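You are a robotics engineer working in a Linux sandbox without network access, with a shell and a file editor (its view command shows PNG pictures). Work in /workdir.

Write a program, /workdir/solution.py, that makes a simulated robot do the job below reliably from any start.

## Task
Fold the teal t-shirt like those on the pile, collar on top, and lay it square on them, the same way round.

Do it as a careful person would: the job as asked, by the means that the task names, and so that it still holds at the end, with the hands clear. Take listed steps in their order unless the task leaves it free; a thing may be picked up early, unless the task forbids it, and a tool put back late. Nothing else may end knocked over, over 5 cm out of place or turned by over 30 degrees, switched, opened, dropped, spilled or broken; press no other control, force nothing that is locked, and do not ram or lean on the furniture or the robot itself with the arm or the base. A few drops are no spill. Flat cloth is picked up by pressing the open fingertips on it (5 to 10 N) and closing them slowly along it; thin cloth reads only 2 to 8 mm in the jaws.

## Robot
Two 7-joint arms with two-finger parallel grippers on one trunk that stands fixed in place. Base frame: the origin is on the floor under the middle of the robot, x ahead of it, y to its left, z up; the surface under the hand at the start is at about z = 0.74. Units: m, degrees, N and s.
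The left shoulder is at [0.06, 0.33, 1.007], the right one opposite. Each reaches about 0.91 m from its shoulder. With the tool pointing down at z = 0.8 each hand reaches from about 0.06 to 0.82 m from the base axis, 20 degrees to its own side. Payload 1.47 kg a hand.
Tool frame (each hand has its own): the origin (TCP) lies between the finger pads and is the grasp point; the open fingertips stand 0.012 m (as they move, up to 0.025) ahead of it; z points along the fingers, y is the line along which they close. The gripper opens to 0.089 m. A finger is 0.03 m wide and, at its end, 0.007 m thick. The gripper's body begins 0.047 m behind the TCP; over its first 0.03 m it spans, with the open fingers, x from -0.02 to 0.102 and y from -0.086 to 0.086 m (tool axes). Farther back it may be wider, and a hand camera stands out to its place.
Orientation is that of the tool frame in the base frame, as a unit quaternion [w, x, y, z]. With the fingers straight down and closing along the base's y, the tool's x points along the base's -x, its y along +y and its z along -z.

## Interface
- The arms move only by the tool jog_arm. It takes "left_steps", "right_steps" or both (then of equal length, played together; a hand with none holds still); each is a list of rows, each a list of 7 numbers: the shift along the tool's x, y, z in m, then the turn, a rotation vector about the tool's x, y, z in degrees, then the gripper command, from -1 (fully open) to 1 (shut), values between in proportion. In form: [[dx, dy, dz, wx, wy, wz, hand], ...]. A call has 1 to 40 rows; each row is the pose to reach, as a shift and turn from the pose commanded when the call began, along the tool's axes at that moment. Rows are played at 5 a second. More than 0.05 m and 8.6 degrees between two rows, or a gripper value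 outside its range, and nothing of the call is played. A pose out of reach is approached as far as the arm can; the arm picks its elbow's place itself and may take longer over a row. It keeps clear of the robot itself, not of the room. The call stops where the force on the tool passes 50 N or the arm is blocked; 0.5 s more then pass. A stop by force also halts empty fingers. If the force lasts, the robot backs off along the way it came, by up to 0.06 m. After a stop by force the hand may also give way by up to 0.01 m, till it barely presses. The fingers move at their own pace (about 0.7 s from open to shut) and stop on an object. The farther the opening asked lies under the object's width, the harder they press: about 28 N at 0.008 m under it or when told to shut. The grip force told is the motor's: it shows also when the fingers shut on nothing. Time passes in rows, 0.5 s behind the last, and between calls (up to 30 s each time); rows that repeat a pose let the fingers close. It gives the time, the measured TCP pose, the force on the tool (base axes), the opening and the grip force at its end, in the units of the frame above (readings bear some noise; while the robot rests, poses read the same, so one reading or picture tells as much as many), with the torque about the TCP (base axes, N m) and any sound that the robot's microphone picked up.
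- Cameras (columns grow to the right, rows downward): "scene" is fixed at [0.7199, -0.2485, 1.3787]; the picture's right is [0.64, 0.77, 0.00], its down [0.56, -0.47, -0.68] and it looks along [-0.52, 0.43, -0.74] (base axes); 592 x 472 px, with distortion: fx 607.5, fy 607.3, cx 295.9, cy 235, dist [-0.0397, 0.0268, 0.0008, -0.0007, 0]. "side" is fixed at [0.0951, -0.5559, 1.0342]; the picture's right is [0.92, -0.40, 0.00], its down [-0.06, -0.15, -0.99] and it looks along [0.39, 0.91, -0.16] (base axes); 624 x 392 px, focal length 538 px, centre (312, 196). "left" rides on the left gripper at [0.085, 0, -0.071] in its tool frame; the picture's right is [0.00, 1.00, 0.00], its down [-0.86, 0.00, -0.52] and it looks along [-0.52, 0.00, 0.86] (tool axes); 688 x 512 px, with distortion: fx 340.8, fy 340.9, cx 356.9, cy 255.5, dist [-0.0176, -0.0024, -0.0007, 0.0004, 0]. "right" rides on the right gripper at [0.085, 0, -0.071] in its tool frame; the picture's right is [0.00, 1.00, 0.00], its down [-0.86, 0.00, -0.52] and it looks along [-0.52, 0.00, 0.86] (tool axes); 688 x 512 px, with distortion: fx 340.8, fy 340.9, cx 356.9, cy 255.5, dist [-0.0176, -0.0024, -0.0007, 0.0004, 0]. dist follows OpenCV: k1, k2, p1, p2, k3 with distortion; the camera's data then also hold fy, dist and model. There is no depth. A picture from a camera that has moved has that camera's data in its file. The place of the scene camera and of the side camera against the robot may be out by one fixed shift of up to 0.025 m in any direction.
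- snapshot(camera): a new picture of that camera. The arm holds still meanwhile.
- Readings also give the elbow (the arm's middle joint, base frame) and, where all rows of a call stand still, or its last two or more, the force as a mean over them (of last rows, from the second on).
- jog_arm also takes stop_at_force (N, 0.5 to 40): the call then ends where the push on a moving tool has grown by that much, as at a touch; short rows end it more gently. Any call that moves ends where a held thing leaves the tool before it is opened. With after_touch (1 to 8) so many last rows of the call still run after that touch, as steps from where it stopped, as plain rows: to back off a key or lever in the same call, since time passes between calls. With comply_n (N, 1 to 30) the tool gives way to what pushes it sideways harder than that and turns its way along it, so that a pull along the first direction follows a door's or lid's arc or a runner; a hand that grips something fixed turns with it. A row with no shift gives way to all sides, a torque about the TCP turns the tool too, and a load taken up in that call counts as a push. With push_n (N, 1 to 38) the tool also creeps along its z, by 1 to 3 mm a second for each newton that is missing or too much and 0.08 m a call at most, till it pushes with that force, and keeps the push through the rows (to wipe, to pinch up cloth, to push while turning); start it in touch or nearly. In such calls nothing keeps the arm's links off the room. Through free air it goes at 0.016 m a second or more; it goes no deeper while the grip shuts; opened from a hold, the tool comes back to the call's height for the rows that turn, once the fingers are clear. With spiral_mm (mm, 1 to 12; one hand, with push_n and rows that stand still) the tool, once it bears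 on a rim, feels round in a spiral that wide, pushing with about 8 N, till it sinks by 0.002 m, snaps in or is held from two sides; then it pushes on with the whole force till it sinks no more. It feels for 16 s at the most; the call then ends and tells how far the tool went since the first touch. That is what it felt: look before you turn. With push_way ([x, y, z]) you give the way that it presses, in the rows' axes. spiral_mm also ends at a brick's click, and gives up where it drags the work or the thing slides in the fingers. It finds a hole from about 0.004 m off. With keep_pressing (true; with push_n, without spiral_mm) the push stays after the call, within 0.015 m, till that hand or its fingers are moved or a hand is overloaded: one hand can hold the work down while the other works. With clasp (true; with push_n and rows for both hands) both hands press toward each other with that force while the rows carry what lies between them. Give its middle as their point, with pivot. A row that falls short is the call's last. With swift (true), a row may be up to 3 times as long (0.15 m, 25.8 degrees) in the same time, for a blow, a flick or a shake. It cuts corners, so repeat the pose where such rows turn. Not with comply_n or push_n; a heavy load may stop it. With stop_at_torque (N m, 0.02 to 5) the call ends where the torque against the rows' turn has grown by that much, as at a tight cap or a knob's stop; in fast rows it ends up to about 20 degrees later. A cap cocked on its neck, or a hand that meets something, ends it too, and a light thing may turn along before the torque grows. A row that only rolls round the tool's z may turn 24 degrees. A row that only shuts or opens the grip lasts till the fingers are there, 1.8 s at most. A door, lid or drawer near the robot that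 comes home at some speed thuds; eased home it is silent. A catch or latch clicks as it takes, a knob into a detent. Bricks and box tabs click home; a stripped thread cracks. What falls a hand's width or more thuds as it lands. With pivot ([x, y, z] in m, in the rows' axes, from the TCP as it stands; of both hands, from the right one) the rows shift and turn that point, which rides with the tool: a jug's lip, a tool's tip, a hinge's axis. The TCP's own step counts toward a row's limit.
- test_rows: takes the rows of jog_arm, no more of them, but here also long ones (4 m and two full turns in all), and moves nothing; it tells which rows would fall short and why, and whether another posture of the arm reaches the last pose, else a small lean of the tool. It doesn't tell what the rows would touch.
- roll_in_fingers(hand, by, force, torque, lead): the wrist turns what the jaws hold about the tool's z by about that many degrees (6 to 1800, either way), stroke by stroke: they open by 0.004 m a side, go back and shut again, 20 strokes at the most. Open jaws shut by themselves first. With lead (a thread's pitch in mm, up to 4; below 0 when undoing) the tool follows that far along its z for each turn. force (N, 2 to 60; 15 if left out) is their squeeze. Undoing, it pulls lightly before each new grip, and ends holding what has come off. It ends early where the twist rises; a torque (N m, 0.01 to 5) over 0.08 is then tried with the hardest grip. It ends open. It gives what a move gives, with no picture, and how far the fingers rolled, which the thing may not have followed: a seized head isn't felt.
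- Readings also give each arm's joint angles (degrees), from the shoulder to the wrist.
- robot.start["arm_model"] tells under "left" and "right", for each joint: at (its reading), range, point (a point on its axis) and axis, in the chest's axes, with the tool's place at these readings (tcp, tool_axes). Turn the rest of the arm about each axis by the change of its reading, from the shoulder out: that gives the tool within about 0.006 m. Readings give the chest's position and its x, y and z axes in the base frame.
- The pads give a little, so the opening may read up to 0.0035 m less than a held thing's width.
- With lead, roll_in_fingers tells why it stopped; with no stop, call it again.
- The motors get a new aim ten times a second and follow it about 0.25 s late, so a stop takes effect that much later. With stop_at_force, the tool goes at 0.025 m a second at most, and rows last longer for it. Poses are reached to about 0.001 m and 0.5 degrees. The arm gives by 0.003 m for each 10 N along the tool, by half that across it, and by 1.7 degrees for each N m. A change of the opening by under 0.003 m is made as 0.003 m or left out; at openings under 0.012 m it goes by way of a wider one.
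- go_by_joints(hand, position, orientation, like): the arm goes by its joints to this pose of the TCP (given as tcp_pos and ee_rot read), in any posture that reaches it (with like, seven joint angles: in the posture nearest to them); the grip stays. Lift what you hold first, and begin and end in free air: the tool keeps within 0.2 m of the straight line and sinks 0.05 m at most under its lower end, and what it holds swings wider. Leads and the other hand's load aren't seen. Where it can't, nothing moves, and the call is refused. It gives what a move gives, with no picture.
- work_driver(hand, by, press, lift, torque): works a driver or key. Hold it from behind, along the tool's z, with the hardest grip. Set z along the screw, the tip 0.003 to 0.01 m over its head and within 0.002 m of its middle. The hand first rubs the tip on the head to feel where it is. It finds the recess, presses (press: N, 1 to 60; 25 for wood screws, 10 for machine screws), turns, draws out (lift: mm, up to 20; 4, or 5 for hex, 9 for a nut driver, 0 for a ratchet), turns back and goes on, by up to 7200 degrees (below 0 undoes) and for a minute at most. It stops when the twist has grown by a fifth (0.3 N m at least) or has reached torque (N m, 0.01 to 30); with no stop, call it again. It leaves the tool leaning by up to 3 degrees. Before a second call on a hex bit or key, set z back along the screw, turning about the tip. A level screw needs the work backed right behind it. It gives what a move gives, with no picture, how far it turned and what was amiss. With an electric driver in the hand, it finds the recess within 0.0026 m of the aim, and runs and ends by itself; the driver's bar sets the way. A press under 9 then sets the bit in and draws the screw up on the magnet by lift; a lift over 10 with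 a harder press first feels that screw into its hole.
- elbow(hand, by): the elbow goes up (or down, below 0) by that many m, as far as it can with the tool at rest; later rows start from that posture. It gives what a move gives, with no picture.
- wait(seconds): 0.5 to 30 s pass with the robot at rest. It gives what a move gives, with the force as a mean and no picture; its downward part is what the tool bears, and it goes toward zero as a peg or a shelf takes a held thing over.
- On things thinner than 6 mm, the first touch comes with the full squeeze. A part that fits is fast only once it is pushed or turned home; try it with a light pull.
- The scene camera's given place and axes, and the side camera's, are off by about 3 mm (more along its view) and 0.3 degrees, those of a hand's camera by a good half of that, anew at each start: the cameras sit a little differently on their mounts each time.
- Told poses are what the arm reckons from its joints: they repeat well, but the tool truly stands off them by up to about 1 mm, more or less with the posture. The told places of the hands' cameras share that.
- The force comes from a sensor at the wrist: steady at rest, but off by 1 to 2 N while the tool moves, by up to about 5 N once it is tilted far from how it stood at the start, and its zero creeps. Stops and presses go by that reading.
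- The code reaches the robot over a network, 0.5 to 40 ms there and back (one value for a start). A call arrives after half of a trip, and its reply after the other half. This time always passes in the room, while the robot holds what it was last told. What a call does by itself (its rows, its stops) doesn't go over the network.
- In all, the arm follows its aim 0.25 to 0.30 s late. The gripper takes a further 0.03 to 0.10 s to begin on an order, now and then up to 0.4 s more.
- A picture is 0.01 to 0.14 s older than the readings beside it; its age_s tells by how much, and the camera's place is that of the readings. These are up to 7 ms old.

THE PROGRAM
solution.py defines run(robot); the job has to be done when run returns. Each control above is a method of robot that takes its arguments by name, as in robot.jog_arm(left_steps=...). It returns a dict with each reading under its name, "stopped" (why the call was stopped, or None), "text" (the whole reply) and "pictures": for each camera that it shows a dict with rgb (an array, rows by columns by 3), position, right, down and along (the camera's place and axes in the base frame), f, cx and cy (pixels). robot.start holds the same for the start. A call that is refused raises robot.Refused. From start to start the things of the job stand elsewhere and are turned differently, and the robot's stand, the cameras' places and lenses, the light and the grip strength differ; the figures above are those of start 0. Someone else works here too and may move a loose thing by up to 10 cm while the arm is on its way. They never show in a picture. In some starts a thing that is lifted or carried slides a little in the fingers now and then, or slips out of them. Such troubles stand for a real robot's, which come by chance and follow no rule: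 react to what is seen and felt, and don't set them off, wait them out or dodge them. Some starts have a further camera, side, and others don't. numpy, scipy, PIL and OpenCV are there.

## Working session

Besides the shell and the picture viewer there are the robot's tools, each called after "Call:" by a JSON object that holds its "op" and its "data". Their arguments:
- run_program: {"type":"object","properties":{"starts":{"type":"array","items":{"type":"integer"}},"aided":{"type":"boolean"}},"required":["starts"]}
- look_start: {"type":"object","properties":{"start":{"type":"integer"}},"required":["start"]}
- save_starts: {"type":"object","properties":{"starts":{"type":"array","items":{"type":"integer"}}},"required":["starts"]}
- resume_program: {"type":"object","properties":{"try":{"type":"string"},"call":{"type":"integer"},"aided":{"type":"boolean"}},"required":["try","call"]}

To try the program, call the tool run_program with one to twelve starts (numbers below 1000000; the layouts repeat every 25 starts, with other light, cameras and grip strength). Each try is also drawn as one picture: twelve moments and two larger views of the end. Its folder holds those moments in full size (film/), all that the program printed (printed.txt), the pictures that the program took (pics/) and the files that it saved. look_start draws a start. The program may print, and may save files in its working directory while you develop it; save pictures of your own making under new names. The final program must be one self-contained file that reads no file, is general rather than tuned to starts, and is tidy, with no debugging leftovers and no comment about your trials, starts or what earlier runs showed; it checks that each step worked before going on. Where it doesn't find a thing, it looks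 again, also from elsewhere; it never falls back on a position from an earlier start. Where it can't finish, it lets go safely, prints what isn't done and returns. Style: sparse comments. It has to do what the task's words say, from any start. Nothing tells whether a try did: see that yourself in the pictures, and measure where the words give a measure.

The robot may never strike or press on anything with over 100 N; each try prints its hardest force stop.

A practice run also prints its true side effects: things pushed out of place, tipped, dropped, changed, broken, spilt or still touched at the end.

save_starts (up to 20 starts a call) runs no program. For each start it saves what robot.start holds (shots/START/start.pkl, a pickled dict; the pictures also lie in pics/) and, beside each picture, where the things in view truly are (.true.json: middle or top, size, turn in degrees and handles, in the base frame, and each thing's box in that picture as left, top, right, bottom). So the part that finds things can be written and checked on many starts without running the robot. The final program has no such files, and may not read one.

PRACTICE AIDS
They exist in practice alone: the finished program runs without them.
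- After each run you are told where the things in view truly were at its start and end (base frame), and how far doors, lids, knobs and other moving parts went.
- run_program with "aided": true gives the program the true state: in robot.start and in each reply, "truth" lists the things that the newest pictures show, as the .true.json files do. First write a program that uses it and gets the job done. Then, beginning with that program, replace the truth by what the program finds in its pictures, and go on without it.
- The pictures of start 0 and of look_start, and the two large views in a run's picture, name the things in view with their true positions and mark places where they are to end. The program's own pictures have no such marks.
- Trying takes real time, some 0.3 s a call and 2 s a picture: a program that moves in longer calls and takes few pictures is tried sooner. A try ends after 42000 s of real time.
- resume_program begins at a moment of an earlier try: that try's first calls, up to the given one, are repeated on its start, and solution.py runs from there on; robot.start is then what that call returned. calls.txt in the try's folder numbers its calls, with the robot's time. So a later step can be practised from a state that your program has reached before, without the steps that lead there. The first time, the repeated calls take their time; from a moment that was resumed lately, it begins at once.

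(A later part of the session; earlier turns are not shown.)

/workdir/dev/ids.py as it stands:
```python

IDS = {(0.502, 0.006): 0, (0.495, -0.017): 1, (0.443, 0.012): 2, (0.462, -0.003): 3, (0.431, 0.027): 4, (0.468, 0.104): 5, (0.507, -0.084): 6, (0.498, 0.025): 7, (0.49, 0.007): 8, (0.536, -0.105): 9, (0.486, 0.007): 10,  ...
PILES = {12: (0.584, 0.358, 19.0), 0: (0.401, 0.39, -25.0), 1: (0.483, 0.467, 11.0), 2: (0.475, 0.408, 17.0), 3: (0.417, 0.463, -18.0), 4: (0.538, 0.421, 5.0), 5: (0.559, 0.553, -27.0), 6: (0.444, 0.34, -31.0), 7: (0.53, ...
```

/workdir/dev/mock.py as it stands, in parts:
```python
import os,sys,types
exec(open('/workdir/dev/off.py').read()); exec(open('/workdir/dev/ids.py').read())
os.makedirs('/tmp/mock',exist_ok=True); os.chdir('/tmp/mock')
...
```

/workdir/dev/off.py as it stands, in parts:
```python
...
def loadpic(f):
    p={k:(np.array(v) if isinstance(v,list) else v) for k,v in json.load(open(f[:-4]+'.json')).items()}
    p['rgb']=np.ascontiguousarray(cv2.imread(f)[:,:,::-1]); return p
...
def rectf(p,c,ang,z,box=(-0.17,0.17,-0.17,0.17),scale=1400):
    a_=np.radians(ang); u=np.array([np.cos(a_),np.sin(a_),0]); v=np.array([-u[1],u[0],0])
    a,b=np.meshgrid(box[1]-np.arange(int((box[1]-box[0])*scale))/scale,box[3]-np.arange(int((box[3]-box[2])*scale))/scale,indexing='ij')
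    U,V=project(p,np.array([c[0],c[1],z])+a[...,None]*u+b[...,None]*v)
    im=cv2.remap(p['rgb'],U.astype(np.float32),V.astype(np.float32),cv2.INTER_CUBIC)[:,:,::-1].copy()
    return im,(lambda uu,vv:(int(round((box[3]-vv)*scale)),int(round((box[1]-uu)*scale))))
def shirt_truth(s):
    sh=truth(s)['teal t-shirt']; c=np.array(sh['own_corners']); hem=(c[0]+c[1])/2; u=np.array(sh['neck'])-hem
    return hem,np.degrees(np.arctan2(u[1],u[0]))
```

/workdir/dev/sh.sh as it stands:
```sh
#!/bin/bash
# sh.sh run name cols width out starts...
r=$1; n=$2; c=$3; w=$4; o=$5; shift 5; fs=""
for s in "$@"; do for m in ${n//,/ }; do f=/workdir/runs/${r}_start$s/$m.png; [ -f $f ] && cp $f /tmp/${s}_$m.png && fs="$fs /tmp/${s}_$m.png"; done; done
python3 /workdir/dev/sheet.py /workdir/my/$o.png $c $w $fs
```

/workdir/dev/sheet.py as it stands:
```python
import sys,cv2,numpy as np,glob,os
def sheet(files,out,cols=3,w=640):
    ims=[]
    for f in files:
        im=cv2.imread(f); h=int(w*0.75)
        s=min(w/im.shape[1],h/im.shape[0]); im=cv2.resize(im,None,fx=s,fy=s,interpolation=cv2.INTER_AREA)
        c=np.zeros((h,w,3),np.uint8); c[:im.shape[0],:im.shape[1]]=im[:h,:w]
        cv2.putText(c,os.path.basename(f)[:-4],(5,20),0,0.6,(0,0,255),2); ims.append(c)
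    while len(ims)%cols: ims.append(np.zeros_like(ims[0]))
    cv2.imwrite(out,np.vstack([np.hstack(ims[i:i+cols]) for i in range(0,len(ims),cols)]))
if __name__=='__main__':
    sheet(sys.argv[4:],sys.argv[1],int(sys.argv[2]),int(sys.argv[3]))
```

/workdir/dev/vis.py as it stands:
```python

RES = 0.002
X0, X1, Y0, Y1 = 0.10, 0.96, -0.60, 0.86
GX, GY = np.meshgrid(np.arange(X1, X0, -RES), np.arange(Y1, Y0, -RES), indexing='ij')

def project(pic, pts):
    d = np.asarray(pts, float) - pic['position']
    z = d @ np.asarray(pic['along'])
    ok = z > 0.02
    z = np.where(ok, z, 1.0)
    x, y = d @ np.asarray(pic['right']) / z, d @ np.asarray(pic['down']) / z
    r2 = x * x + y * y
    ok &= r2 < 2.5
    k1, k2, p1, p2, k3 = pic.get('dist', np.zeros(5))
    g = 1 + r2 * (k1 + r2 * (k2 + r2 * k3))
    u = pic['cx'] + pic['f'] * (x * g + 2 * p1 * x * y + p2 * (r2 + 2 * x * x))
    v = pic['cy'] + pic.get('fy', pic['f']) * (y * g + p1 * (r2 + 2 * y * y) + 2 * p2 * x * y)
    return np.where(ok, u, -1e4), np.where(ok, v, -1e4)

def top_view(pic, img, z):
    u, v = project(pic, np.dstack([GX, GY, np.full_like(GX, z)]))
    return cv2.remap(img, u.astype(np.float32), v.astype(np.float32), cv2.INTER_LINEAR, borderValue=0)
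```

View /workdir/my/a1.png

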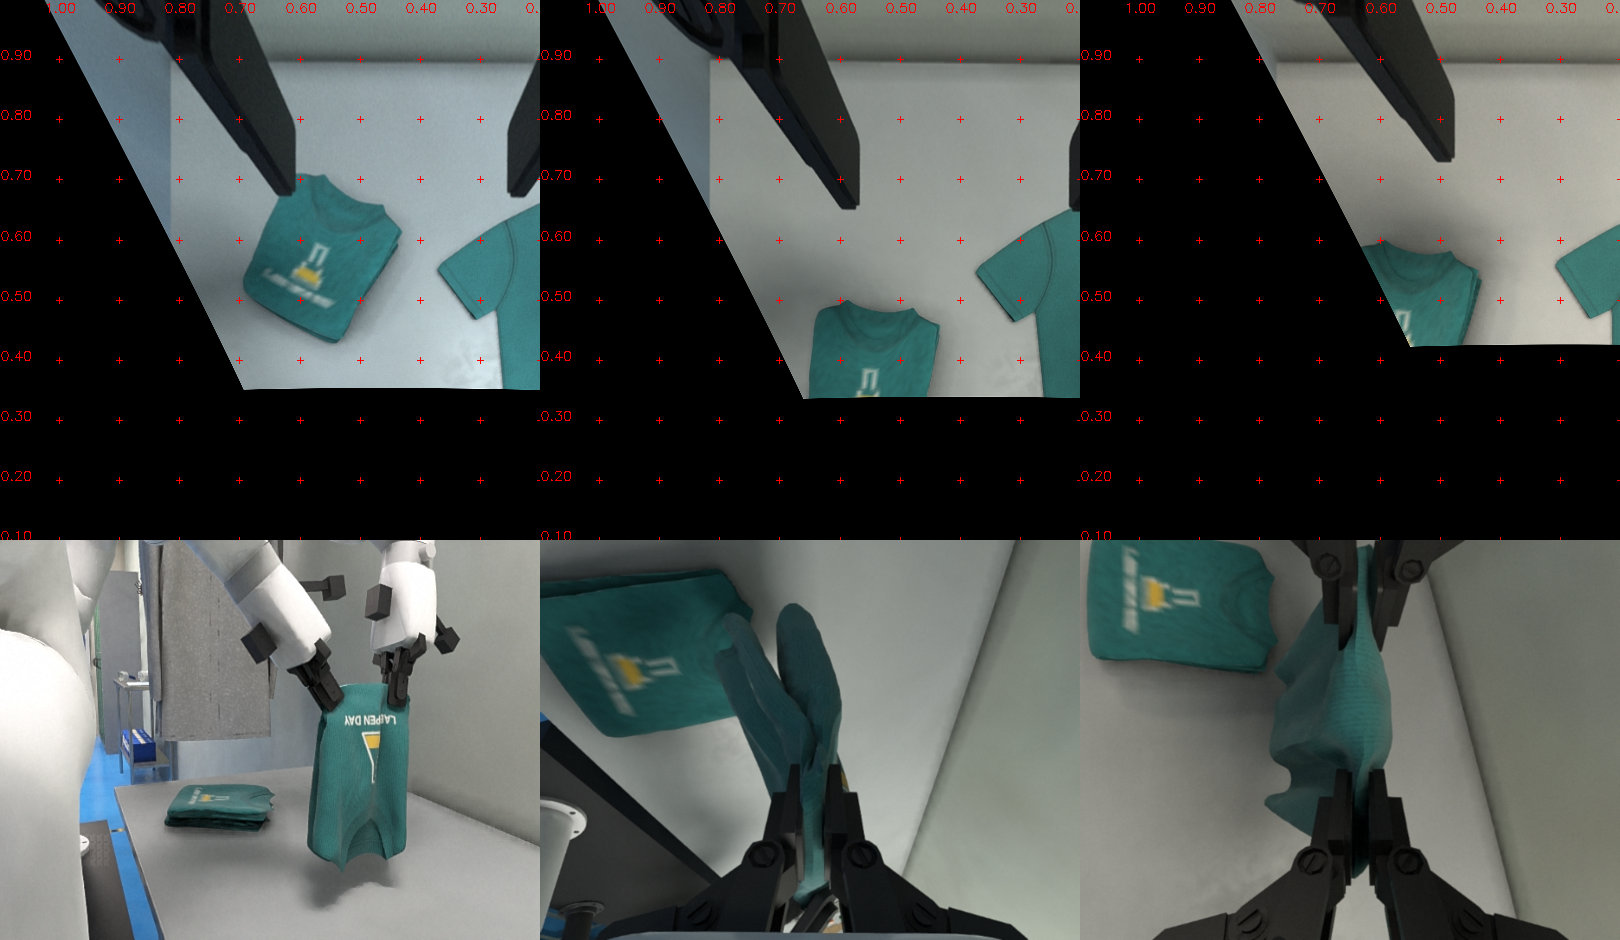

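Call:
{"op": "run_program", "data": {"starts": [0,1,2,5,7,9,10,12,18,20,21,24], "aided": true}}

```text
start 0: the program ran to its end; ended at 104 s after 61 calls; force stops 0; side effects: none; picture: runs/015_start0/film.png
truly, at the start (base frame, m): teal t-shirt middle [0.502, 0.006, 0.742], its own corners (two of the hem, then the upper outer ends) [[0.274, 0.177, 0.742], [0.267, -0.156, 0.742], [0.611, -0.249, 0.743], [0.622, 0.255, 0.743]], the middle of its top edge [0.705, 0.001, 0.742], 100% lying open; folded teal t-shirt middle [0.401, 0.39, 0.771], turned -115.0 degrees; folded teal t-shirt middle [0.4, 0.399, 0.75], turned -117.0 degrees; steriliser tin middle [0.413, -0.405, 0.765], turned -90.0 degrees
truly, at the end (base frame, m): teal t-shirt middle [0.39, 0.396, 0.797], its own corners (two of the hem, then the upper outer ends) [[0.487, 0.398, 0.789], [0.459, 0.316, 0.793], [0.458, 0.407, 0.79], [0.396, 0.335, 0.802]], the middle of its top edge [0.485, 0.34, 0.785], 26% lying open; folded teal t-shirt middle [0.401, 0.39, 0.771], turned -115.0 degrees; folded teal t-shirt middle [0.4, 0.399, 0.75], turned -117.0 degrees; steriliser tin middle [0.413, -0.405, 0.765], turned -90.0 degrees

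start 1: the program ran to its end; ended at 133 s after 75 calls; force stops 0; side effects: none; picture: runs/015_start1/film.png
truly, at the start (base frame, m): teal t-shirt middle [0.495, -0.017, 0.742], its own corners (two of the hem, then the upper outer ends) [[0.257, 0.141, 0.742], [0.27, -0.192, 0.742], [0.619, -0.265, 0.742], [0.599, 0.239, 0.743]], the middle of its top edge [0.698, -0.009, 0.742], 100% lying open; steriliser tin middle [0.413, -0.405, 0.765], turned -90.0 degrees; folded teal t-shirt middle [0.483, 0.467, 0.771], turned -79.0 degrees; folded teal t-shirt middle [0.482, 0.477, 0.75], turned -81.0 degrees
truly, at the end (base frame, m): teal t-shirt middle [0.461, 0.468, 0.795], its own corners (two of the hem, then the upper outer ends) [[0.541, 0.534, 0.794], [0.569, 0.462, 0.787], [0.517, 0.517, 0.79], [0.514, 0.423, 0.804]], the middle of its top edge [0.572, 0.481, 0.784], 26% lying open; folded teal t-shirt middle [0.478, 0.471, 0.771], turned -76.0 degrees; steriliser tin middle [0.413, -0.405, 0.765], turned -90.0 degrees

start 2: the program ran to its end; ended at 114 s after 61 calls; force stops 0; side effects: none; picture: runs/015_start2/film.png
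truly, at the start (base frame, m): teal t-shirt middle [0.443, 0.012, 0.742], its own corners (two of the hem, then the upper outer ends) [[0.207, 0.171, 0.742], [0.217, -0.162, 0.742], [0.565, -0.237, 0.743], [0.55, 0.268, 0.743]], the middle of its top edge [0.646, 0.018, 0.742], 100% lying open; steriliser tin middle [0.413, -0.405, 0.765], turned -90.0 degrees; folded teal t-shirt middle [0.475, 0.408, 0.771], turned -73.0 degrees; folded teal t-shirt middle [0.473, 0.415, 0.75], turned -75.0 degrees
truly, at the end (base frame, m): teal t-shirt middle [0.462, 0.4, 0.796], its own corners (two of the hem, then the upper outer ends) [[0.543, 0.443, 0.794], [0.573, 0.382, 0.783], [0.514, 0.458, 0.791], [0.517, 0.359, 0.801]], the middle of its top edge [0.571, 0.431, 0.783], 25% lying open; folded teal t-shirt middle [0.474, 0.409, 0.771], turned -72.0 degrees; folded teal t-shirt middle [0.473, 0.416, 0.75], turned -75.0 degrees; steriliser tin middle [0.413, -0.405, 0.765], turned -90.0 degrees

start 5: the program ran to its end; ended at 126 s after 69 calls; force stops 0; side effects: none; picture: runs/015_start5/film.png
truly, at the start (base frame, m): teal t-shirt middle [0.468, 0.104, 0.742], its own corners (two of the hem, then the upper outer ends) [[0.223, 0.249, 0.742], [0.253, -0.082, 0.742], [0.605, -0.137, 0.743], [0.56, 0.366, 0.743]], the middle of its top edge [0.67, 0.123, 0.742], 100% lying open; folded teal t-shirt middle [0.559, 0.553, 0.771], turned -117.0 degrees; folded teal t-shirt middle [0.557, 0.562, 0.75], turned -120.0 degrees; steriliser tin middle [0.413, -0.305, 0.765], turned -90.0 degrees
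truly, at the end (base frame, m): teal t-shirt middle [0.528, 0.572, 0.797], its own corners (two of the hem, then the upper outer ends) [[0.633, 0.575, 0.783], [0.586, 0.495, 0.786], [0.602, 0.592, 0.793], [0.553, 0.51, 0.802]], the middle of its top edge [0.632, 0.516, 0.783], 27% lying open; steriliser tin middle [0.413, -0.305, 0.765], turned -90.0 degrees; folded teal t-shirt middle [0.558, 0.557, 0.771], turned -114.0 degrees; folded teal t-shirt middle [0.555, 0.563, 0.75], turned -116.0 degrees
pile left hand out of reach, approached as far as the arm can: row 6 (row 6: the arm is stretched; short by 0.01 m and 0.0 degrees)

start 7: the program ran to its end; ended at 99 s after 55 calls; force stops 0; side effects: none; picture: runs/015_start7/film.png
truly, at the start (base frame, m): teal t-shirt middle [0.498, 0.025, 0.742], its own corners (two of the hem, then the upper outer ends) [[0.28, 0.209, 0.742], [0.254, -0.123, 0.742], [0.593, -0.235, 0.743], [0.632, 0.268, 0.743]], the middle of its top edge [0.7, 0.01, 0.742], 100% lying open; steriliser tin middle [0.413, -0.405, 0.765], turned -90.0 degrees; folded teal t-shirt middle [0.53, 0.422, 0.771], turned -104.0 degrees; folded teal t-shirt middle [0.528, 0.424, 0.75], turned -106.0 degrees
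truly, at the end (base frame, m): teal t-shirt middle [0.515, 0.427, 0.795], its own corners (two of the hem, then the upper outer ends) [[0.619, 0.436, 0.792], [0.612, 0.361, 0.789], [0.565, 0.424, 0.788], [0.531, 0.373, 0.794]], the middle of its top edge [0.621, 0.404, 0.788], 25% lying open; folded teal t-shirt middle [0.53, 0.422, 0.771], turned -104.0 degrees; folded teal t-shirt middle [0.528, 0.424, 0.75], turned -106.0 degrees; steriliser tin middle [0.413, -0.405, 0.765], turned -90.0 degrees

start 9: the program ran to its end; ended at 107 s after 65 calls; force stops 0; side effects: none; picture: runs/015_start9/film.png
truly, at the start (base frame, m): teal t-shirt middle [0.536, -0.105, 0.742], its own corners (two of the hem, then the upper outer ends) [[0.319, 0.08, 0.742], [0.292, -0.252, 0.742], [0.63, -0.365, 0.743], [0.671, 0.137, 0.743]], the middle of its top edge [0.738, -0.121, 0.742], 100% lying open; folded teal t-shirt middle [0.422, 0.32, 0.771], turned -88.0 degrees; folded teal t-shirt middle [0.42, 0.324, 0.75], turned -90.0 degrees; steriliser tin middle [0.463, -0.505, 0.765], turned -90.0 degrees
truly, at the end (base frame, m): teal t-shirt middle [0.401, 0.321, 0.796], its own corners (two of the hem, then the upper outer ends) [[0.489, 0.369, 0.784], [0.497, 0.261, 0.79], [0.449, 0.349, 0.793], [0.45, 0.271, 0.808]], the middle of its top edge [0.518, 0.317, 0.783], 28% lying open; folded teal t-shirt middle [0.422, 0.32, 0.771], turned -88.0 degrees; folded teal t-shirt middle [0.42, 0.324, 0.75], turned -90.0 degrees; steriliser tin middle [0.463, -0.505, 0.765], turned -90.0 degrees

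start 10: the program ran to its end; ended at 107 s after 61 calls; force stops 0; side effects: none; picture: runs/015_start10/film.png
truly, at the start (base frame, m): teal t-shirt middle [0.486, 0.007, 0.742], its own corners (two of the hem, then the upper outer ends) [[0.231, 0.135, 0.742], [0.284, -0.194, 0.742], [0.639, -0.224, 0.743], [0.559, 0.274, 0.743]], the middle of its top edge [0.686, 0.039, 0.742], 100% lying open; steriliser tin middle [0.413, -0.405, 0.765], turned -90.0 degrees; folded teal t-shirt middle [0.492, 0.434, 0.771], turned -113.0 degrees; folded teal t-shirt middle [0.491, 0.443, 0.75], turned -116.0 degrees
truly, at the end (base frame, m): teal t-shirt middle [0.476, 0.446, 0.795], its own corners (two of the hem, then the upper outer ends) [[0.578, 0.447, 0.789], [0.56, 0.365, 0.786], [0.545, 0.481, 0.793], [0.482, 0.391, 0.795]], the middle of its top edge [0.572, 0.395, 0.784], 25% lying open; folded teal t-shirt middle [0.492, 0.434, 0.771], turned -113.0 degrees; folded teal t-shirt middle [0.491, 0.443, 0.75], turned -116.0 degrees; steriliser tin middle [0.413, -0.405, 0.765], turned -90.0 degrees

start 12: the program ran to its end; ended at 125 s after 69 calls; force stops 0; side effects: none; picture: runs/015_start12/film.png
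truly, at the start (base frame, m): teal t-shirt middle [0.524, -0.123, 0.742], its own corners (two of the hem, then the upper outer ends) [[0.296, 0.048, 0.742], [0.289, -0.285, 0.742], [0.633, -0.378, 0.743], [0.644, 0.126, 0.743]], the middle of its top edge [0.727, -0.128, 0.742], 100% lying open; steriliser tin middle [0.463, -0.505, 0.765], turned -90.0 degrees
truly, at the end (base frame, m): teal t-shirt middle [0.561, 0.362, 0.796], its own corners (two of the hem, then the upper outer ends) [[0.638, 0.425, 0.788], [0.671, 0.376, 0.792], [0.592, 0.421, 0.789], [0.615, 0.346, 0.8]], the middle of its top edge [0.665, 0.399, 0.783], 24% lying open; folded teal t-shirt middle [0.58, 0.361, 0.771], turned -69.0 degrees; folded teal t-shirt middle [0.578, 0.36, 0.75], turned -70.0 degrees; steriliser tin middle [0.463, -0.505, 0.765], turned -90.0 degrees

start 18: the program ran to its end; ended at 127 s after 75 calls; force stops 0; side effects: none; picture: runs/015_start18/film.png
truly, at the start (base frame, m): teal t-shirt middle [0.456, 0.045, 0.742], its own corners (two of the hem, then the upper outer ends) [[0.223, 0.21, 0.742], [0.226, -0.123, 0.742], [0.573, -0.206, 0.743], [0.569, 0.298, 0.743]], the middle of its top edge [0.659, 0.046, 0.742], 100% lying open; folded teal t-shirt middle [0.471, 0.528, 0.771], turned -100.0 degrees; folded teal t-shirt middle [0.47, 0.527, 0.75], turned -103.0 degrees; steriliser tin middle [0.413, -0.355, 0.765], turned -90.0 degrees
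truly, at the end (base frame, m): teal t-shirt middle [0.457, 0.539, 0.794], its own corners (two of the hem, then the upper outer ends) [[0.562, 0.581, 0.786], [0.546, 0.471, 0.795], [0.525, 0.571, 0.787], [0.507, 0.485, 0.799]], the middle of its top edge [0.565, 0.519, 0.784], 27% lying open; folded teal t-shirt middle [0.469, 0.533, 0.771], turned -97.0 degrees; steriliser tin middle [0.413, -0.355, 0.765], turned -90.0 degrees; folded teal t-shirt middle [0.466, 0.528, 0.75], turned -98.0 degrees

start 20: the program ran to its end; ended at 130 s after 75 calls; force stops 0; side effects: none; picture: runs/015_start20/film.png
truly, at the start (base frame, m): teal t-shirt middle [0.468, -0.003, 0.742], its own corners (two of the hem, then the upper outer ends) [[0.244, 0.173, 0.742], [0.23, -0.16, 0.742], [0.572, -0.26, 0.743], [0.593, 0.244, 0.743]], the middle of its top edge [0.671, -0.012, 0.742], 100% lying open; folded teal t-shirt middle [0.556, 0.397, 0.771], turned -71.0 degrees; folded teal t-shirt middle [0.554, 0.403, 0.75], turned -73.0 degrees; steriliser tin middle [0.413, -0.405, 0.765], turned -90.0 degrees
truly, at the end (base frame, m): teal t-shirt middle [0.526, 0.402, 0.794], its own corners (two of the hem, then the upper outer ends) [[0.595, 0.468, 0.795], [0.623, 0.416, 0.789], [0.567, 0.458, 0.793], [0.596, 0.381, 0.802]], the middle of its top edge [0.631, 0.443, 0.783], 27% lying open; folded teal t-shirt middle [0.546, 0.398, 0.771], turned -69.0 degrees; folded teal t-shirt middle [0.545, 0.398, 0.75], turned -70.0 degrees; steriliser tin middle [0.413, -0.405, 0.765], turned -90.0 degrees

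start 21: the program ran to its end; ended at 104 s after 61 calls; force stops 0; side effects: none; picture: runs/015_start21/film.png
truly, at the start (base frame, m): teal t-shirt middle [0.504, 0.041, 0.742], its own corners (two of the hem, then the upper outer ends) [[0.278, 0.215, 0.742], [0.267, -0.118, 0.742], [0.61, -0.215, 0.742], [0.627, 0.289, 0.743]], the middle of its top edge [0.707, 0.034, 0.742], 100% lying open; folded teal t-shirt middle [0.511, 0.407, 0.771], turned -79.0 degrees; folded teal t-shirt middle [0.511, 0.416, 0.75], turned -82.0 degrees; steriliser tin middle [0.413, -0.405, 0.765], turned -90.0 degrees
truly, at the end (base frame, m): teal t-shirt middle [0.491, 0.408, 0.793], its own corners (two of the hem, then the upper outer ends) [[0.558, 0.479, 0.795], [0.591, 0.41, 0.791], [0.552, 0.454, 0.787], [0.539, 0.361, 0.795]], the middle of its top edge [0.6, 0.428, 0.785], 28% lying open; folded teal t-shirt middle [0.505, 0.416, 0.771], turned -75.0 degrees; folded teal t-shirt middle [0.506, 0.423, 0.75], turned -80.0 degrees; steriliser tin middle [0.413, -0.405, 0.765], turned -90.0 degrees

start 24: the program ran to its end; ended at 132 s after 75 calls; force stops 0; side effects: none; picture: runs/015_start24/film.png
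truly, at the start (base frame, m): teal t-shirt middle [0.505, 0.031, 0.742], its own corners (two of the hem, then the upper outer ends) [[0.289, 0.217, 0.742], [0.26, -0.114, 0.742], [0.597, -0.23, 0.743], [0.641, 0.273, 0.743]], the middle of its top edge [0.707, 0.013, 0.742], 100% lying open; steriliser tin middle [0.463, -0.405, 0.765], turned -90.0 degrees; folded teal t-shirt middle [0.446, 0.473, 0.771], turned -65.0 degrees; folded teal t-shirt middle [0.443, 0.473, 0.75], turned -67.0 degrees
truly, at the end (base frame, m): teal t-shirt middle [0.413, 0.465, 0.796], its own corners (two of the hem, then the upper outer ends) [[0.454, 0.523, 0.785], [0.526, 0.476, 0.788], [0.432, 0.51, 0.79], [0.492, 0.468, 0.795]], the middle of its top edge [0.508, 0.531, 0.783], 28% lying open; folded teal t-shirt middle [0.436, 0.473, 0.771], turned -62.0 degrees; folded teal t-shirt middle [0.433, 0.469, 0.75], turned -63.0 degrees; steriliser tin middle [0.463, -0.405, 0.765], turned -90.0 degrees
```

```bash
cd /workdir; cat > dev/res.py <<'E'
exec(open('/workdir/dev/off.py').read()); exec(open('/workdir/dev/ids.py').read())
import re
run=sys.argv[1]; tag=sys.argv[2]; starts=[int(s) for s in sys.argv[3:]]; ims=[]
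for s in starts:
    d=f'/workdir/runs/{run}_start{s}'; t=open(d+'/log.txt').read()
    px,py,pa=PILES[s%25]
    if 'pushed' in t:
        px,py,_,pa=map(float,re.findall(r'^pile  .*?F\((.*?)\)',t,re.M)[-1].split())
    a=np.radians(pa); M=np.array([[np.cos(a),np.sin(a)],[-np.sin(a),np.cos(a)]])
    m=re.findall(r'truth %s (.*)'%tag,t)
    ops=re.findall(r'^(pinched|carry).*?o(0\.\d+) .*?o(0\.\d+)',t,re.M)
    if tag=='end': print(s,re.sub(r'\[\(0.1.*\]','2',t.split('\n')[0][8:]),' '.join('%.1f/%.1f'%(float(l)*1e3,float(r)*1e3) for _,l,r in (ops[-5],ops[-1])),re.findall(r'flare.*?\] \(\S+ (.*?)\)',t))
    if not m: ims.append(np.zeros((473,414,3),np.uint8)); continue
    T=json.loads(m[-1]); L=lambda P:np.round((np.array(P)[...,:2]-[px,py])@M.T*1000).astype(int).tolist()
    print('    corners',sorted(L(T['corners'])),'own',L(T['own_corners']),'neck',L(T['neck']),'top',T['top_z'])
    im,px_=rectf(loadpic(d+f'/{tag}_left.png'),(px,py),pa,0.795,(-0.16,0.16,-0.14,0.14),1480)
    cv2.rectangle(im,px_(0.1145,0.0945),px_(-0.1145,-0.0945),(0,0,255),1)
    for c in L(T['corners']): cv2.circle(im,px_(c[0]/1e3,c[1]/1e3),3,(255,0,255),-1)
    for c in L(T['own_corners']): cv2.circle(im,px_(c[0]/1e3,c[1]/1e3),3,(0,255,255),-1)
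    cv2.putText(im,str(s),(5,20),0,0.7,(0,0,255),2); ims.append(im)
while len(ims)%4: ims.append(ims[0]*0)
cv2.imwrite(f'/workdir/my/res_{tag}.png',np.vstack([np.hstack(ims[i:i+4]) for i in range(0,len(ims),4)]))
E
S="0 1 2 5 7 9 10 12 18 20 21 24"; python3 dev/res.py 015 end $S;  python3 dev/res.py 015 end2 $S
```

```text
0 {} 8.1/7.3 7.6/6.7 ['0.0140', '-0.0003']
    corners [[-110, 70], [-101, -77], [64, 109], [80, -95]] own [[73, 44], [84, -43], [44, 39], [19, -52]] neck [97, -9] top 0.825
1 {'W3': 0.088} 8.8/9.1 8.0/8.0 ['-0.0012', '0.0087']
    corners [[-114, 80], [-108, -70], [75, -103], [89, 82]] own [[76, 44], [85, -34], [48, 34], [21, -56]] neck [93, -16] top 0.82
2 {'CREASE_V': (0.083, 0.078)} 7.9/8.3 7.6/7.6 ['-0.0053', '0.0083']
    corners [[-114, -65], [-112, 78], [77, -105], [97, 75]] own [[77, 11], [87, -61], [53, 34], [26, -63]] neck [99, -9] top 0.824
5 {'LAY': 2} 7.2/8.4 7.2/7.9 ['-0.0027', '0.0040']
    corners [[-123, -71], [-117, 80], [67, -94], [82, 83]] own [[60, 48], [50, -45], [25, 50], [14, -46]] neck [83, -7] top 0.827
7 {} 8.8/7.9 7.9/7.2 ['0.0025', '-0.0097']
    corners [[-115, 78], [-107, -74], [84, 91], [85, -83]] own [[83, 35], [94, -39], [33, 10], [13, -47]] neck [93, 5] top 0.819
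9 {'LAY': 2} 8.0/8.0 7.2/7.2 ['0.0079', '0.0072']
    corners [[-113, 84], [-112, -72], [72, -96], [96, 83]] own [[67, 47], [73, -64], [27, 27], [25, -50]] neck [95, -6] top 0.819
10 {'FOLD_U': 0.217, 'W3': 0.088} 8.7/8.4 8.4/7.6 ['0.0086', '-0.0067']
    corners [[-121, 78], [-115, -64], [65, 104], [80, -91]] own [[74, 49], [89, -36], [31, 66], [8, -43]] neck [89, -3] top 0.817
12 {'W3': 0.088, 'CREASE_V': (0.083, 0.078)} 8.4/8.4 8.1/7.5 ['0.0012', '-0.0101']
    corners [[-115, 79], [-111, -63], [93, -71], [95, 78]] own [[77, 36], [91, -21], [33, 50], [27, -29]] neck [92, 2] top 0.824
18 {'FOLD_U': 0.217} 8.7/8.0 8.0/6.9 ['0.0140', '0.0009']
    corners [[-119, -71], [-114, 79], [83, -93], [85, 102]] own [[86, 57], [84, -54], [51, 43], [44, -45]] neck [98, -4] top 0.816
20 {'GRIP_V': (0.05, 0.034)} 8.4/7.6 7.6/6.7 ['0.0123', '-0.0027']
    corners [[-118, 78], [-113, -69], [87, 101], [88, -89]] own [[73, 47], [81, -12], [43, 47], [43, -35]] neck [97, 11] top 0.814
21 {'GRIP_V': (0.042, 0.04)} 8.8/8.3 8.3/7.3 ['0.0051', '0.0075']
    corners [[-115, 84], [-108, -78], [68, 101], [79, -101]] own [[68, 46], [82, -28], [56, 24], [17, -62]] neck [95, -14] top 0.823
24 {'LAY': 2, 'W3': 0.088} 8.8/8.8 8.2/7.1 ['0.0164', '-0.0030']
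    corners [[-129, 74], [-116, -78], [68, 111], [84, -93]] own [[37, 34], [79, -42], [13, 33], [46, -31]] neck [90, 15] top 0.823
    corners [[-109, 71], [-101, -77], [80, -95], [94, 73]] own [[75, 44], [84, -43], [44, 39], [19, -52]] neck [97, -10] top 0.825
    corners [[-114, 81], [-108, -70], [82, -91], [89, 82]] own [[76, 44], [86, -33], [48, 34], [21, -56]] neck [93, -15] top 0.821
    corners [[-114, 78], [-113, -65], [83, -90], [96, 77]] own [[75, 14], [86, -54], [52, 36], [26, -59]] neck [99, -6] top 0.825
    corners [[-113, -72], [-113, 85], [71, -94], [96, 83]] own [[69, 47], [73, -62], [28, 28], [26, -50]] neck [96, -6] top 0.819
    corners [[-121, 79], [-115, -64], [79, -91], [83, 80]] own [[74, 46], [90, -37], [30, 64], [8, -43]] neck [89, -5] top 0.817
    corners [[-119, -71], [-114, 80], [83, -94], [85, 94]] own [[87, 57], [84, -54], [51, 42], [44, -45]] neck [98, -4] top 0.816
    corners [[-117, -72], [-117, 76], [82, -100], [89, 90]] own [[73, 36], [77, -23], [42, 37], [39, -45]] neck [96, -1] top 0.814
    corners [[-125, 84], [-106, -75], [56, 115], [82, -84]] own [[60, 62], [79, -12], [49, 38], [19, -50]] neck [91, 4] top 0.824
    corners [[-128, 73], [-123, -78], [75, -105], [76, 91]] own [[36, 23], [73, -54], [12, 25], [41, -42]] neck [87, 2] top 0.823
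```

View /workdir/my/res_end.png

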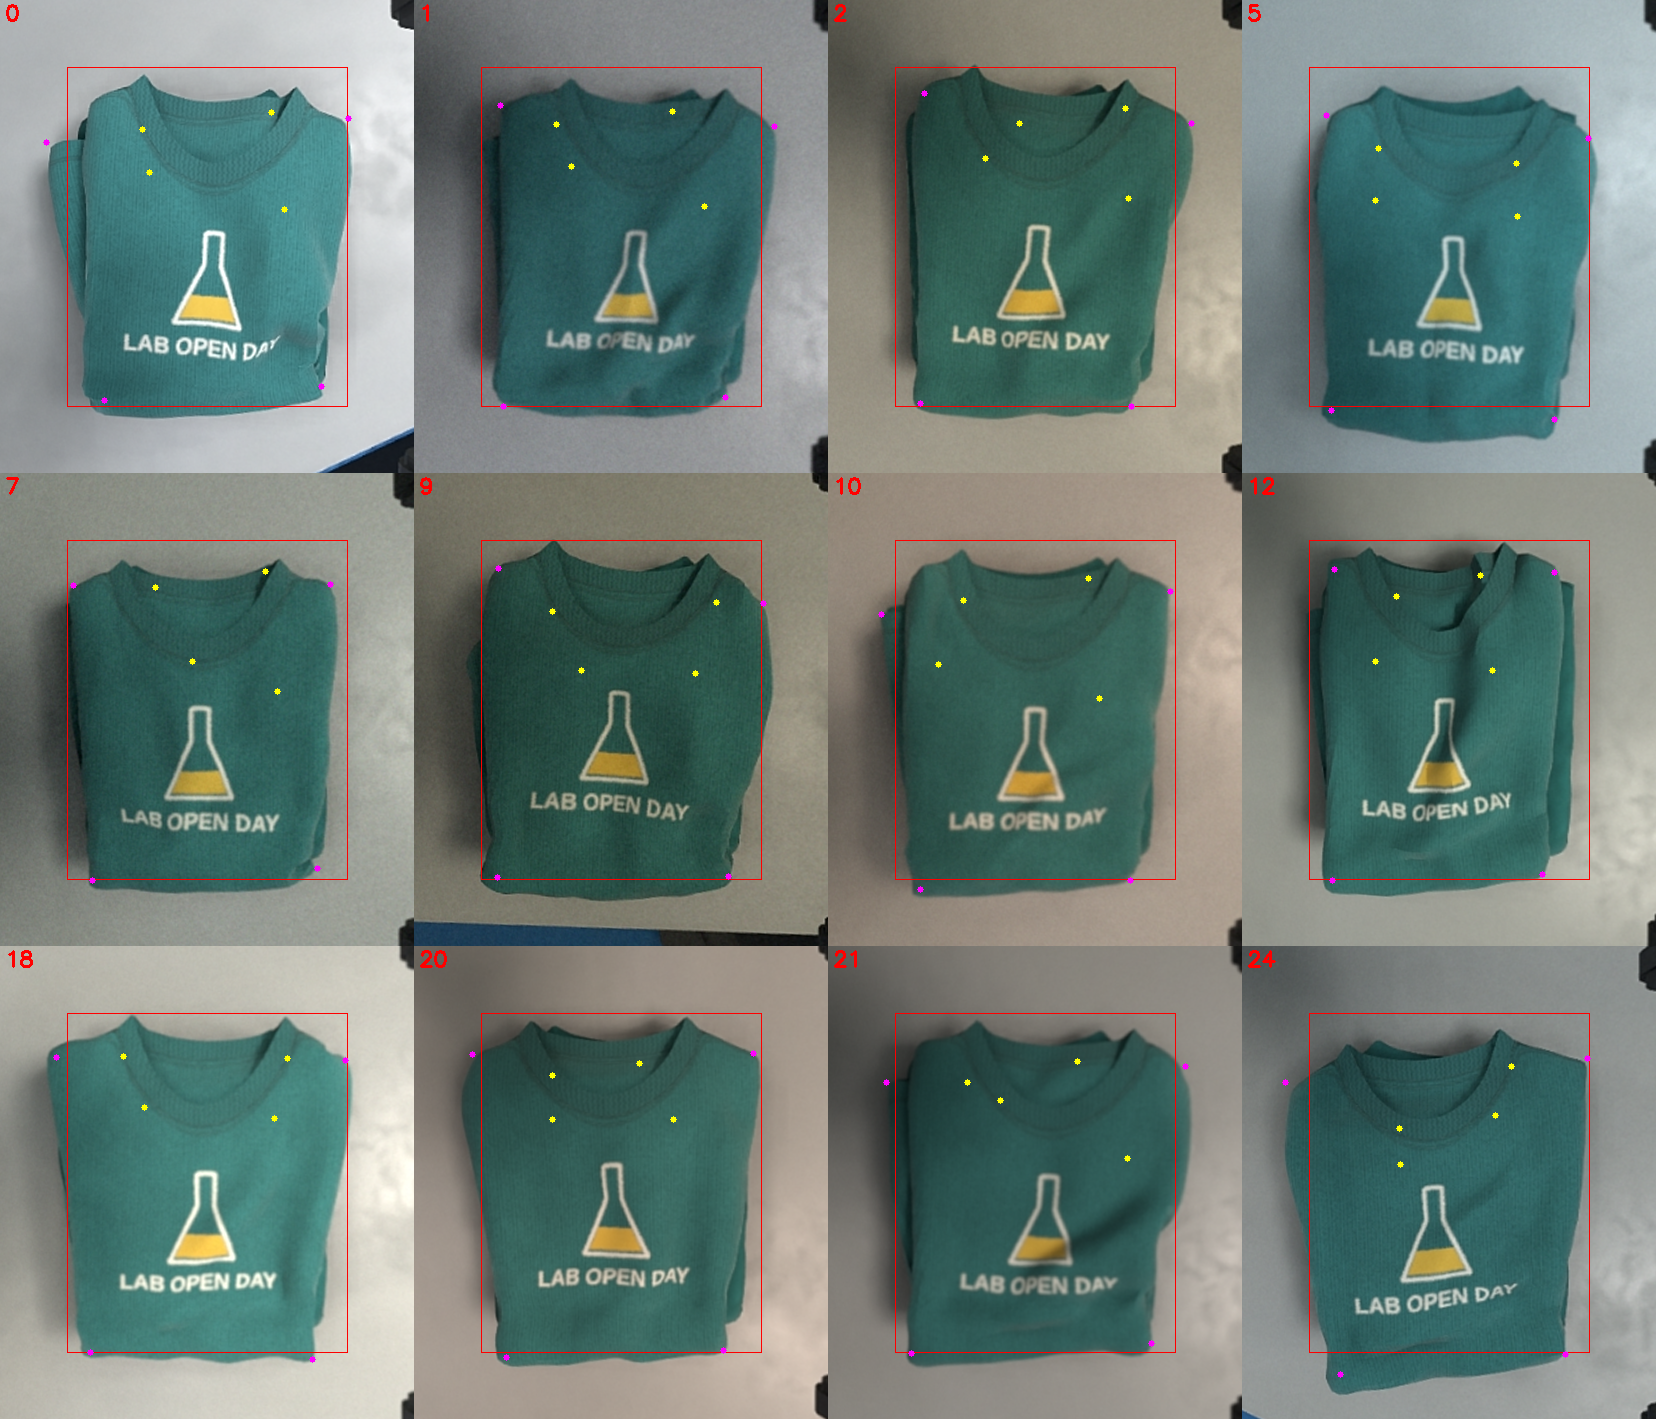

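View /workdir/my/res_end2.png

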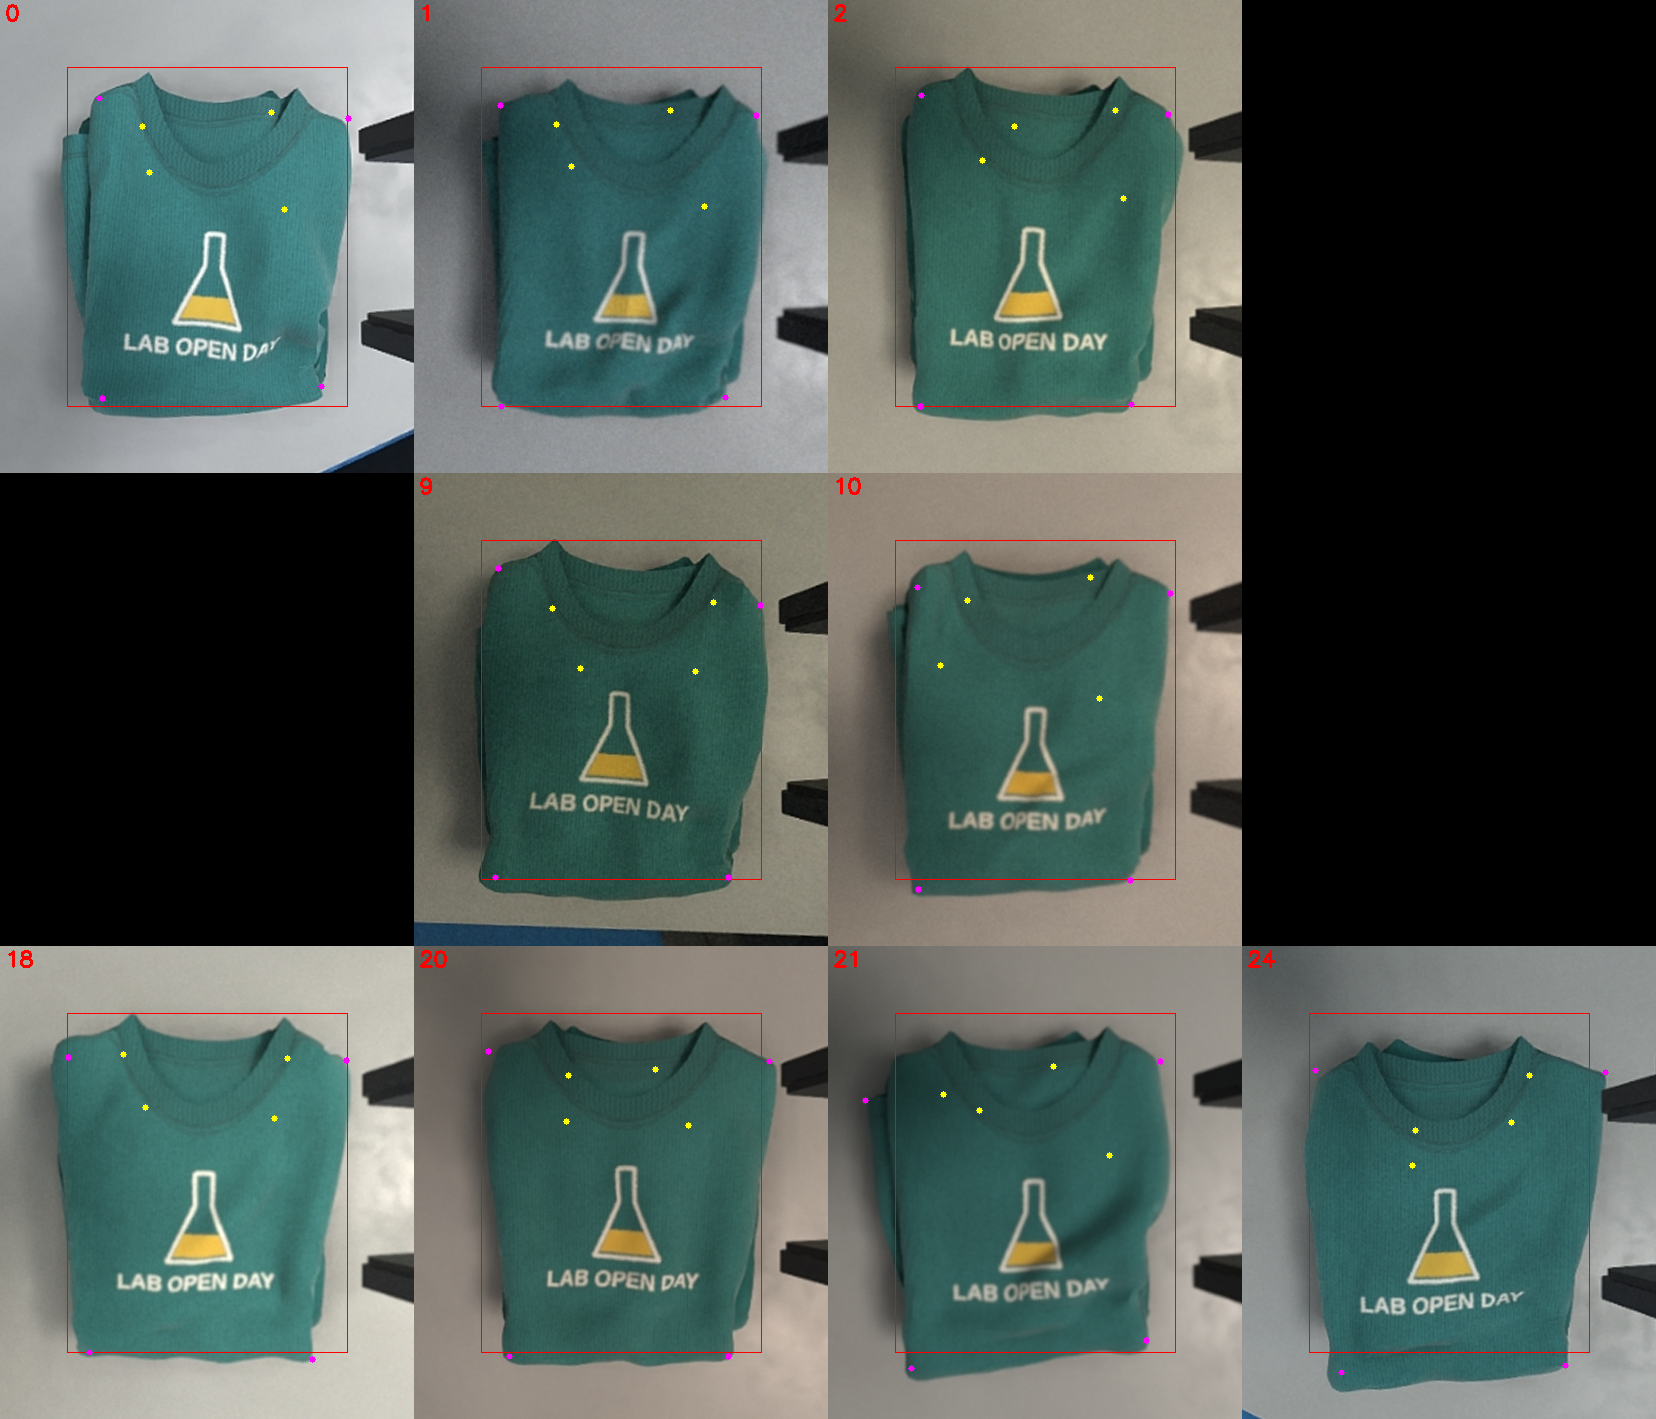

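```bash
cd /workdir; cat > dev/skew.py <<'E'
import re,json,sys,numpy as np
run=sys.argv[1]; A=[]
for s in map(int,sys.argv[2:]):
    t=open(f'/workdir/runs/{run}_start{s}/log.txt').read()
    f,x,y,a,j=re.findall(r'recognise.*?\(\(\S+ (\d) F\((\S+) (\S+) \S+ ([-0-9.]+)\)\).*\n\s+truth recognise (.*)',t)[2]
    T=json.loads(j); a=np.radians(float(a)); M=np.array([[np.cos(a),np.sin(a)],[-np.sin(a),np.cos(a)]]); o=np.array([float(x),float(y)])
    L=lambda P:(np.array(P)[...,:2]-o)@M.T*1000
    c=L(T['corners']); hem=c[c[:,0]<200]; hem=hem[np.argsort(hem[:,1])]; own=L(T['own_corners'])
    m=re.findall(r'^pinched.*?\| \((.*?)\).*?\| \((.*?)\)',t,re.M)[2]; g=L([np.array(q.split(),float) for q in m])
    out='%2d strip hem %4.0f %3.0f neck v %+3.0f slv %3.0f %3.0f grip u %.1f %.1f'%(s,hem[0,1],hem[1,1],L(T['neck'])[1],own[2,0],own[3,0],g[0,0],g[1,0])
    for tag in ('hang','over'):
        m=re.search(r'pic %s.*?\| \((.*?)\).*?\| \((.*?)\).*\n\s+truth %s (.*)'%(tag,tag),t)
        if not m: continue
        l,r=[np.array(q.split(),float) for q in m.groups()[:2]]; T=json.loads(m.group(3))
        v=(l-r)[:2]; v=v/np.linalg.norm(v); u=np.array([v[1],-v[0]]); c=(l+r)/2
        H=lambda P:np.c_[(np.array(P)[:,:2]-c[:2])@np.array([u,v]).T,np.array(P)[:,2]-c[2]]*1000
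        C=H(T['corners']); C=C[np.argsort(C[:,1])]; R,Lf=C[:2][np.argsort(C[:2,0])],C[2:][np.argsort(C[2:,0])]; O=H(T['own_corners']); N=H([T['neck']])[0]
        if tag=='hang':
            out+=' | hem %4.0f %3.0f col %4.0f %3.0f neck %+3.0f z %4.0f hemz %4.0f %4.0f skew %+3.0f'%(R[0,1],Lf[0,1],R[1,1],Lf[1,1],N[1],N[2],O[0,2],O[1,2],(R[0,1]+Lf[0,1]-R[1,1]-Lf[1,1])/2); A.append((R[0,1]+Lf[0,1]-R[1,1]-Lf[1,1])/2)
    print(out)
print(np.mean(A),np.std(A))
E
python3 dev/skew.py 015 0 1 2 5 7 9 10 12 18 20 21 24; python3 dev/skew.py 013 0 2 3 4 6 7 9 11 12 18 20 21; dev/sh.sh 015 hang_side 4 450 a1 0 1 2 5 7 9 10 12 18 20 21 24
```

```text
 0 strip hem  -86  87 neck v  +3 slv 321 336 grip u 211.4 209.2 | hem  -62  98 col  -82  57 neck -14 z -199 hemz -205 -221 skew +31
 1 strip hem  -92  89 neck v  -1 slv 338 337 grip u 211.0 207.8 | hem  -73  71 col  -92  70 neck -11 z -201 hemz -198 -203 skew +10
 2 strip hem  -83  75 neck v  +3 slv 337 340 grip u 211.5 208.4 | hem  -77  75 col  -90  41 neck -12 z -210 hemz -200 -207 skew +23
 5 strip hem  -87  87 neck v  -6 slv 336 343 grip u 211.3 208.0 | hem  -77  79 col  -83  70 neck  -9 z -205 hemz -204 -201 skew  +8
 7 strip hem  -83  85 neck v  +3 slv 320 334 grip u 212.0 208.1 | hem  -56  75 col  -76  65 neck  +0 z -193 hemz -206 -212 skew +15
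 9 strip hem  -84  94 neck v  +3 slv 335 335 grip u 211.6 208.7 | hem  -48  93 col  -88  66 neck -10 z -209 hemz -208 -213 skew +34
10 strip hem  -92  88 neck v  +4 slv 339 333 grip u 217.8 215.8 | hem  -67  86 col  -69  69 neck  +6 z -200 hemz -205 -211 skew  +9
12 strip hem  -81  85 neck v  -0 slv 338 342 grip u 212.1 208.0 | hem  -58  76 col  -44  41 neck  -3 z -199 hemz -200 -205 skew +10
18 strip hem  -96  90 neck v  +2 slv 338 336 grip u 217.2 215.4 | hem  -85  93 col  -79  61 neck +13 z -206 hemz -211 -209 skew +13
20 strip hem  -85  90 neck v  -3 slv 340 336 grip u 211.7 209.4 | hem  -65  81 col  -74  71 neck  -0 z -210 hemz -202 -211 skew +10
21 strip hem  -95  90 neck v  -2 slv 338 333 grip u 212.2 208.9 | hem  -80  87 col  -66  65 neck  +0 z -205 hemz -207 -211 skew  +4
24 strip hem  -90  84 neck v  +5 slv 325 335 grip u 212.5 209.2 | hem  -64  87 col  -52  93 neck +22 z -204 hemz -199 -208 skew  -8
13.253591032160545 11.016128886421487
 0 strip hem  -92  90 neck v  +1 slv 329 331 grip u 211.2 207.9 | hem  -56  93 col  -92  57 neck  -7 z -206 hemz -222 -221 skew +36
 2 strip hem  -96  85 neck v +11 slv 343 340 grip u 212.0 209.0 | hem  -69  90 col  -89  91 neck  +7 z -219 hemz -210 -211 skew +10
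 3 strip hem  -89  87 neck v  -5 slv 325 330 grip u 211.4 209.1 | hem  -70  78 col  -73  77 neck  -0 z -216 hemz -213 -221 skew  +2
 4 strip hem  -95  91 neck v  -6 slv 339 334 grip u 211.2 208.5 | hem  -52 100 col  -74  79 neck  +6 z -210 hemz -208 -212 skew +21
 6 strip hem  -91  90 neck v  -7 slv 320 334 grip u 211.6 210.4 | hem  -68  94 col  -81  68 neck  -8 z -208 hemz -209 -220 skew +19
 7 strip hem  -83  92 neck v  +3 slv 339 341 grip u 210.6 207.8 | hem  -63  99 col  -82  91 neck +10 z -220 hemz -216 -215 skew +14
 9 strip hem  -88  93 neck v  -5 slv 328 342 grip u 211.9 209.1 | hem  -48  81 col  -84  90 neck  -2 z -216 hemz -213 -214 skew +13
11 strip hem  -99  90 neck v  -1 slv 337 334 grip u 211.1 208.2 | hem  -77  55 col  -76  88 neck  +9 z -212 hemz -198 -211 skew -17
12 strip hem  -94  91 neck v  +2 slv 324 343 grip u 211.7 208.4 | hem  -53 108 col  -73 103 neck +10 z -214 hemz -203 -212 skew +13
18 strip hem  -90  85 neck v  -2 slv 323 341 grip u 210.8 208.8 | hem  -62  84 col  -79  92 neck  +5 z -215 hemz -201 -207 skew  +5
20 strip hem  -86 103 neck v  -1 slv 340 338 grip u 210.8 209.7 | hem  -49  84 col  -86  90 neck +12 z -213 hemz -203 -216 skew +16
21 strip hem  -92  90 neck v  +3 slv 334 339 grip u 211.0 209.2 | hem  -81 101 col  -85  93 neck  +2 z -217 hemz -210 -215 skew  +6
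11.495061186843335 12.084672615529465
```

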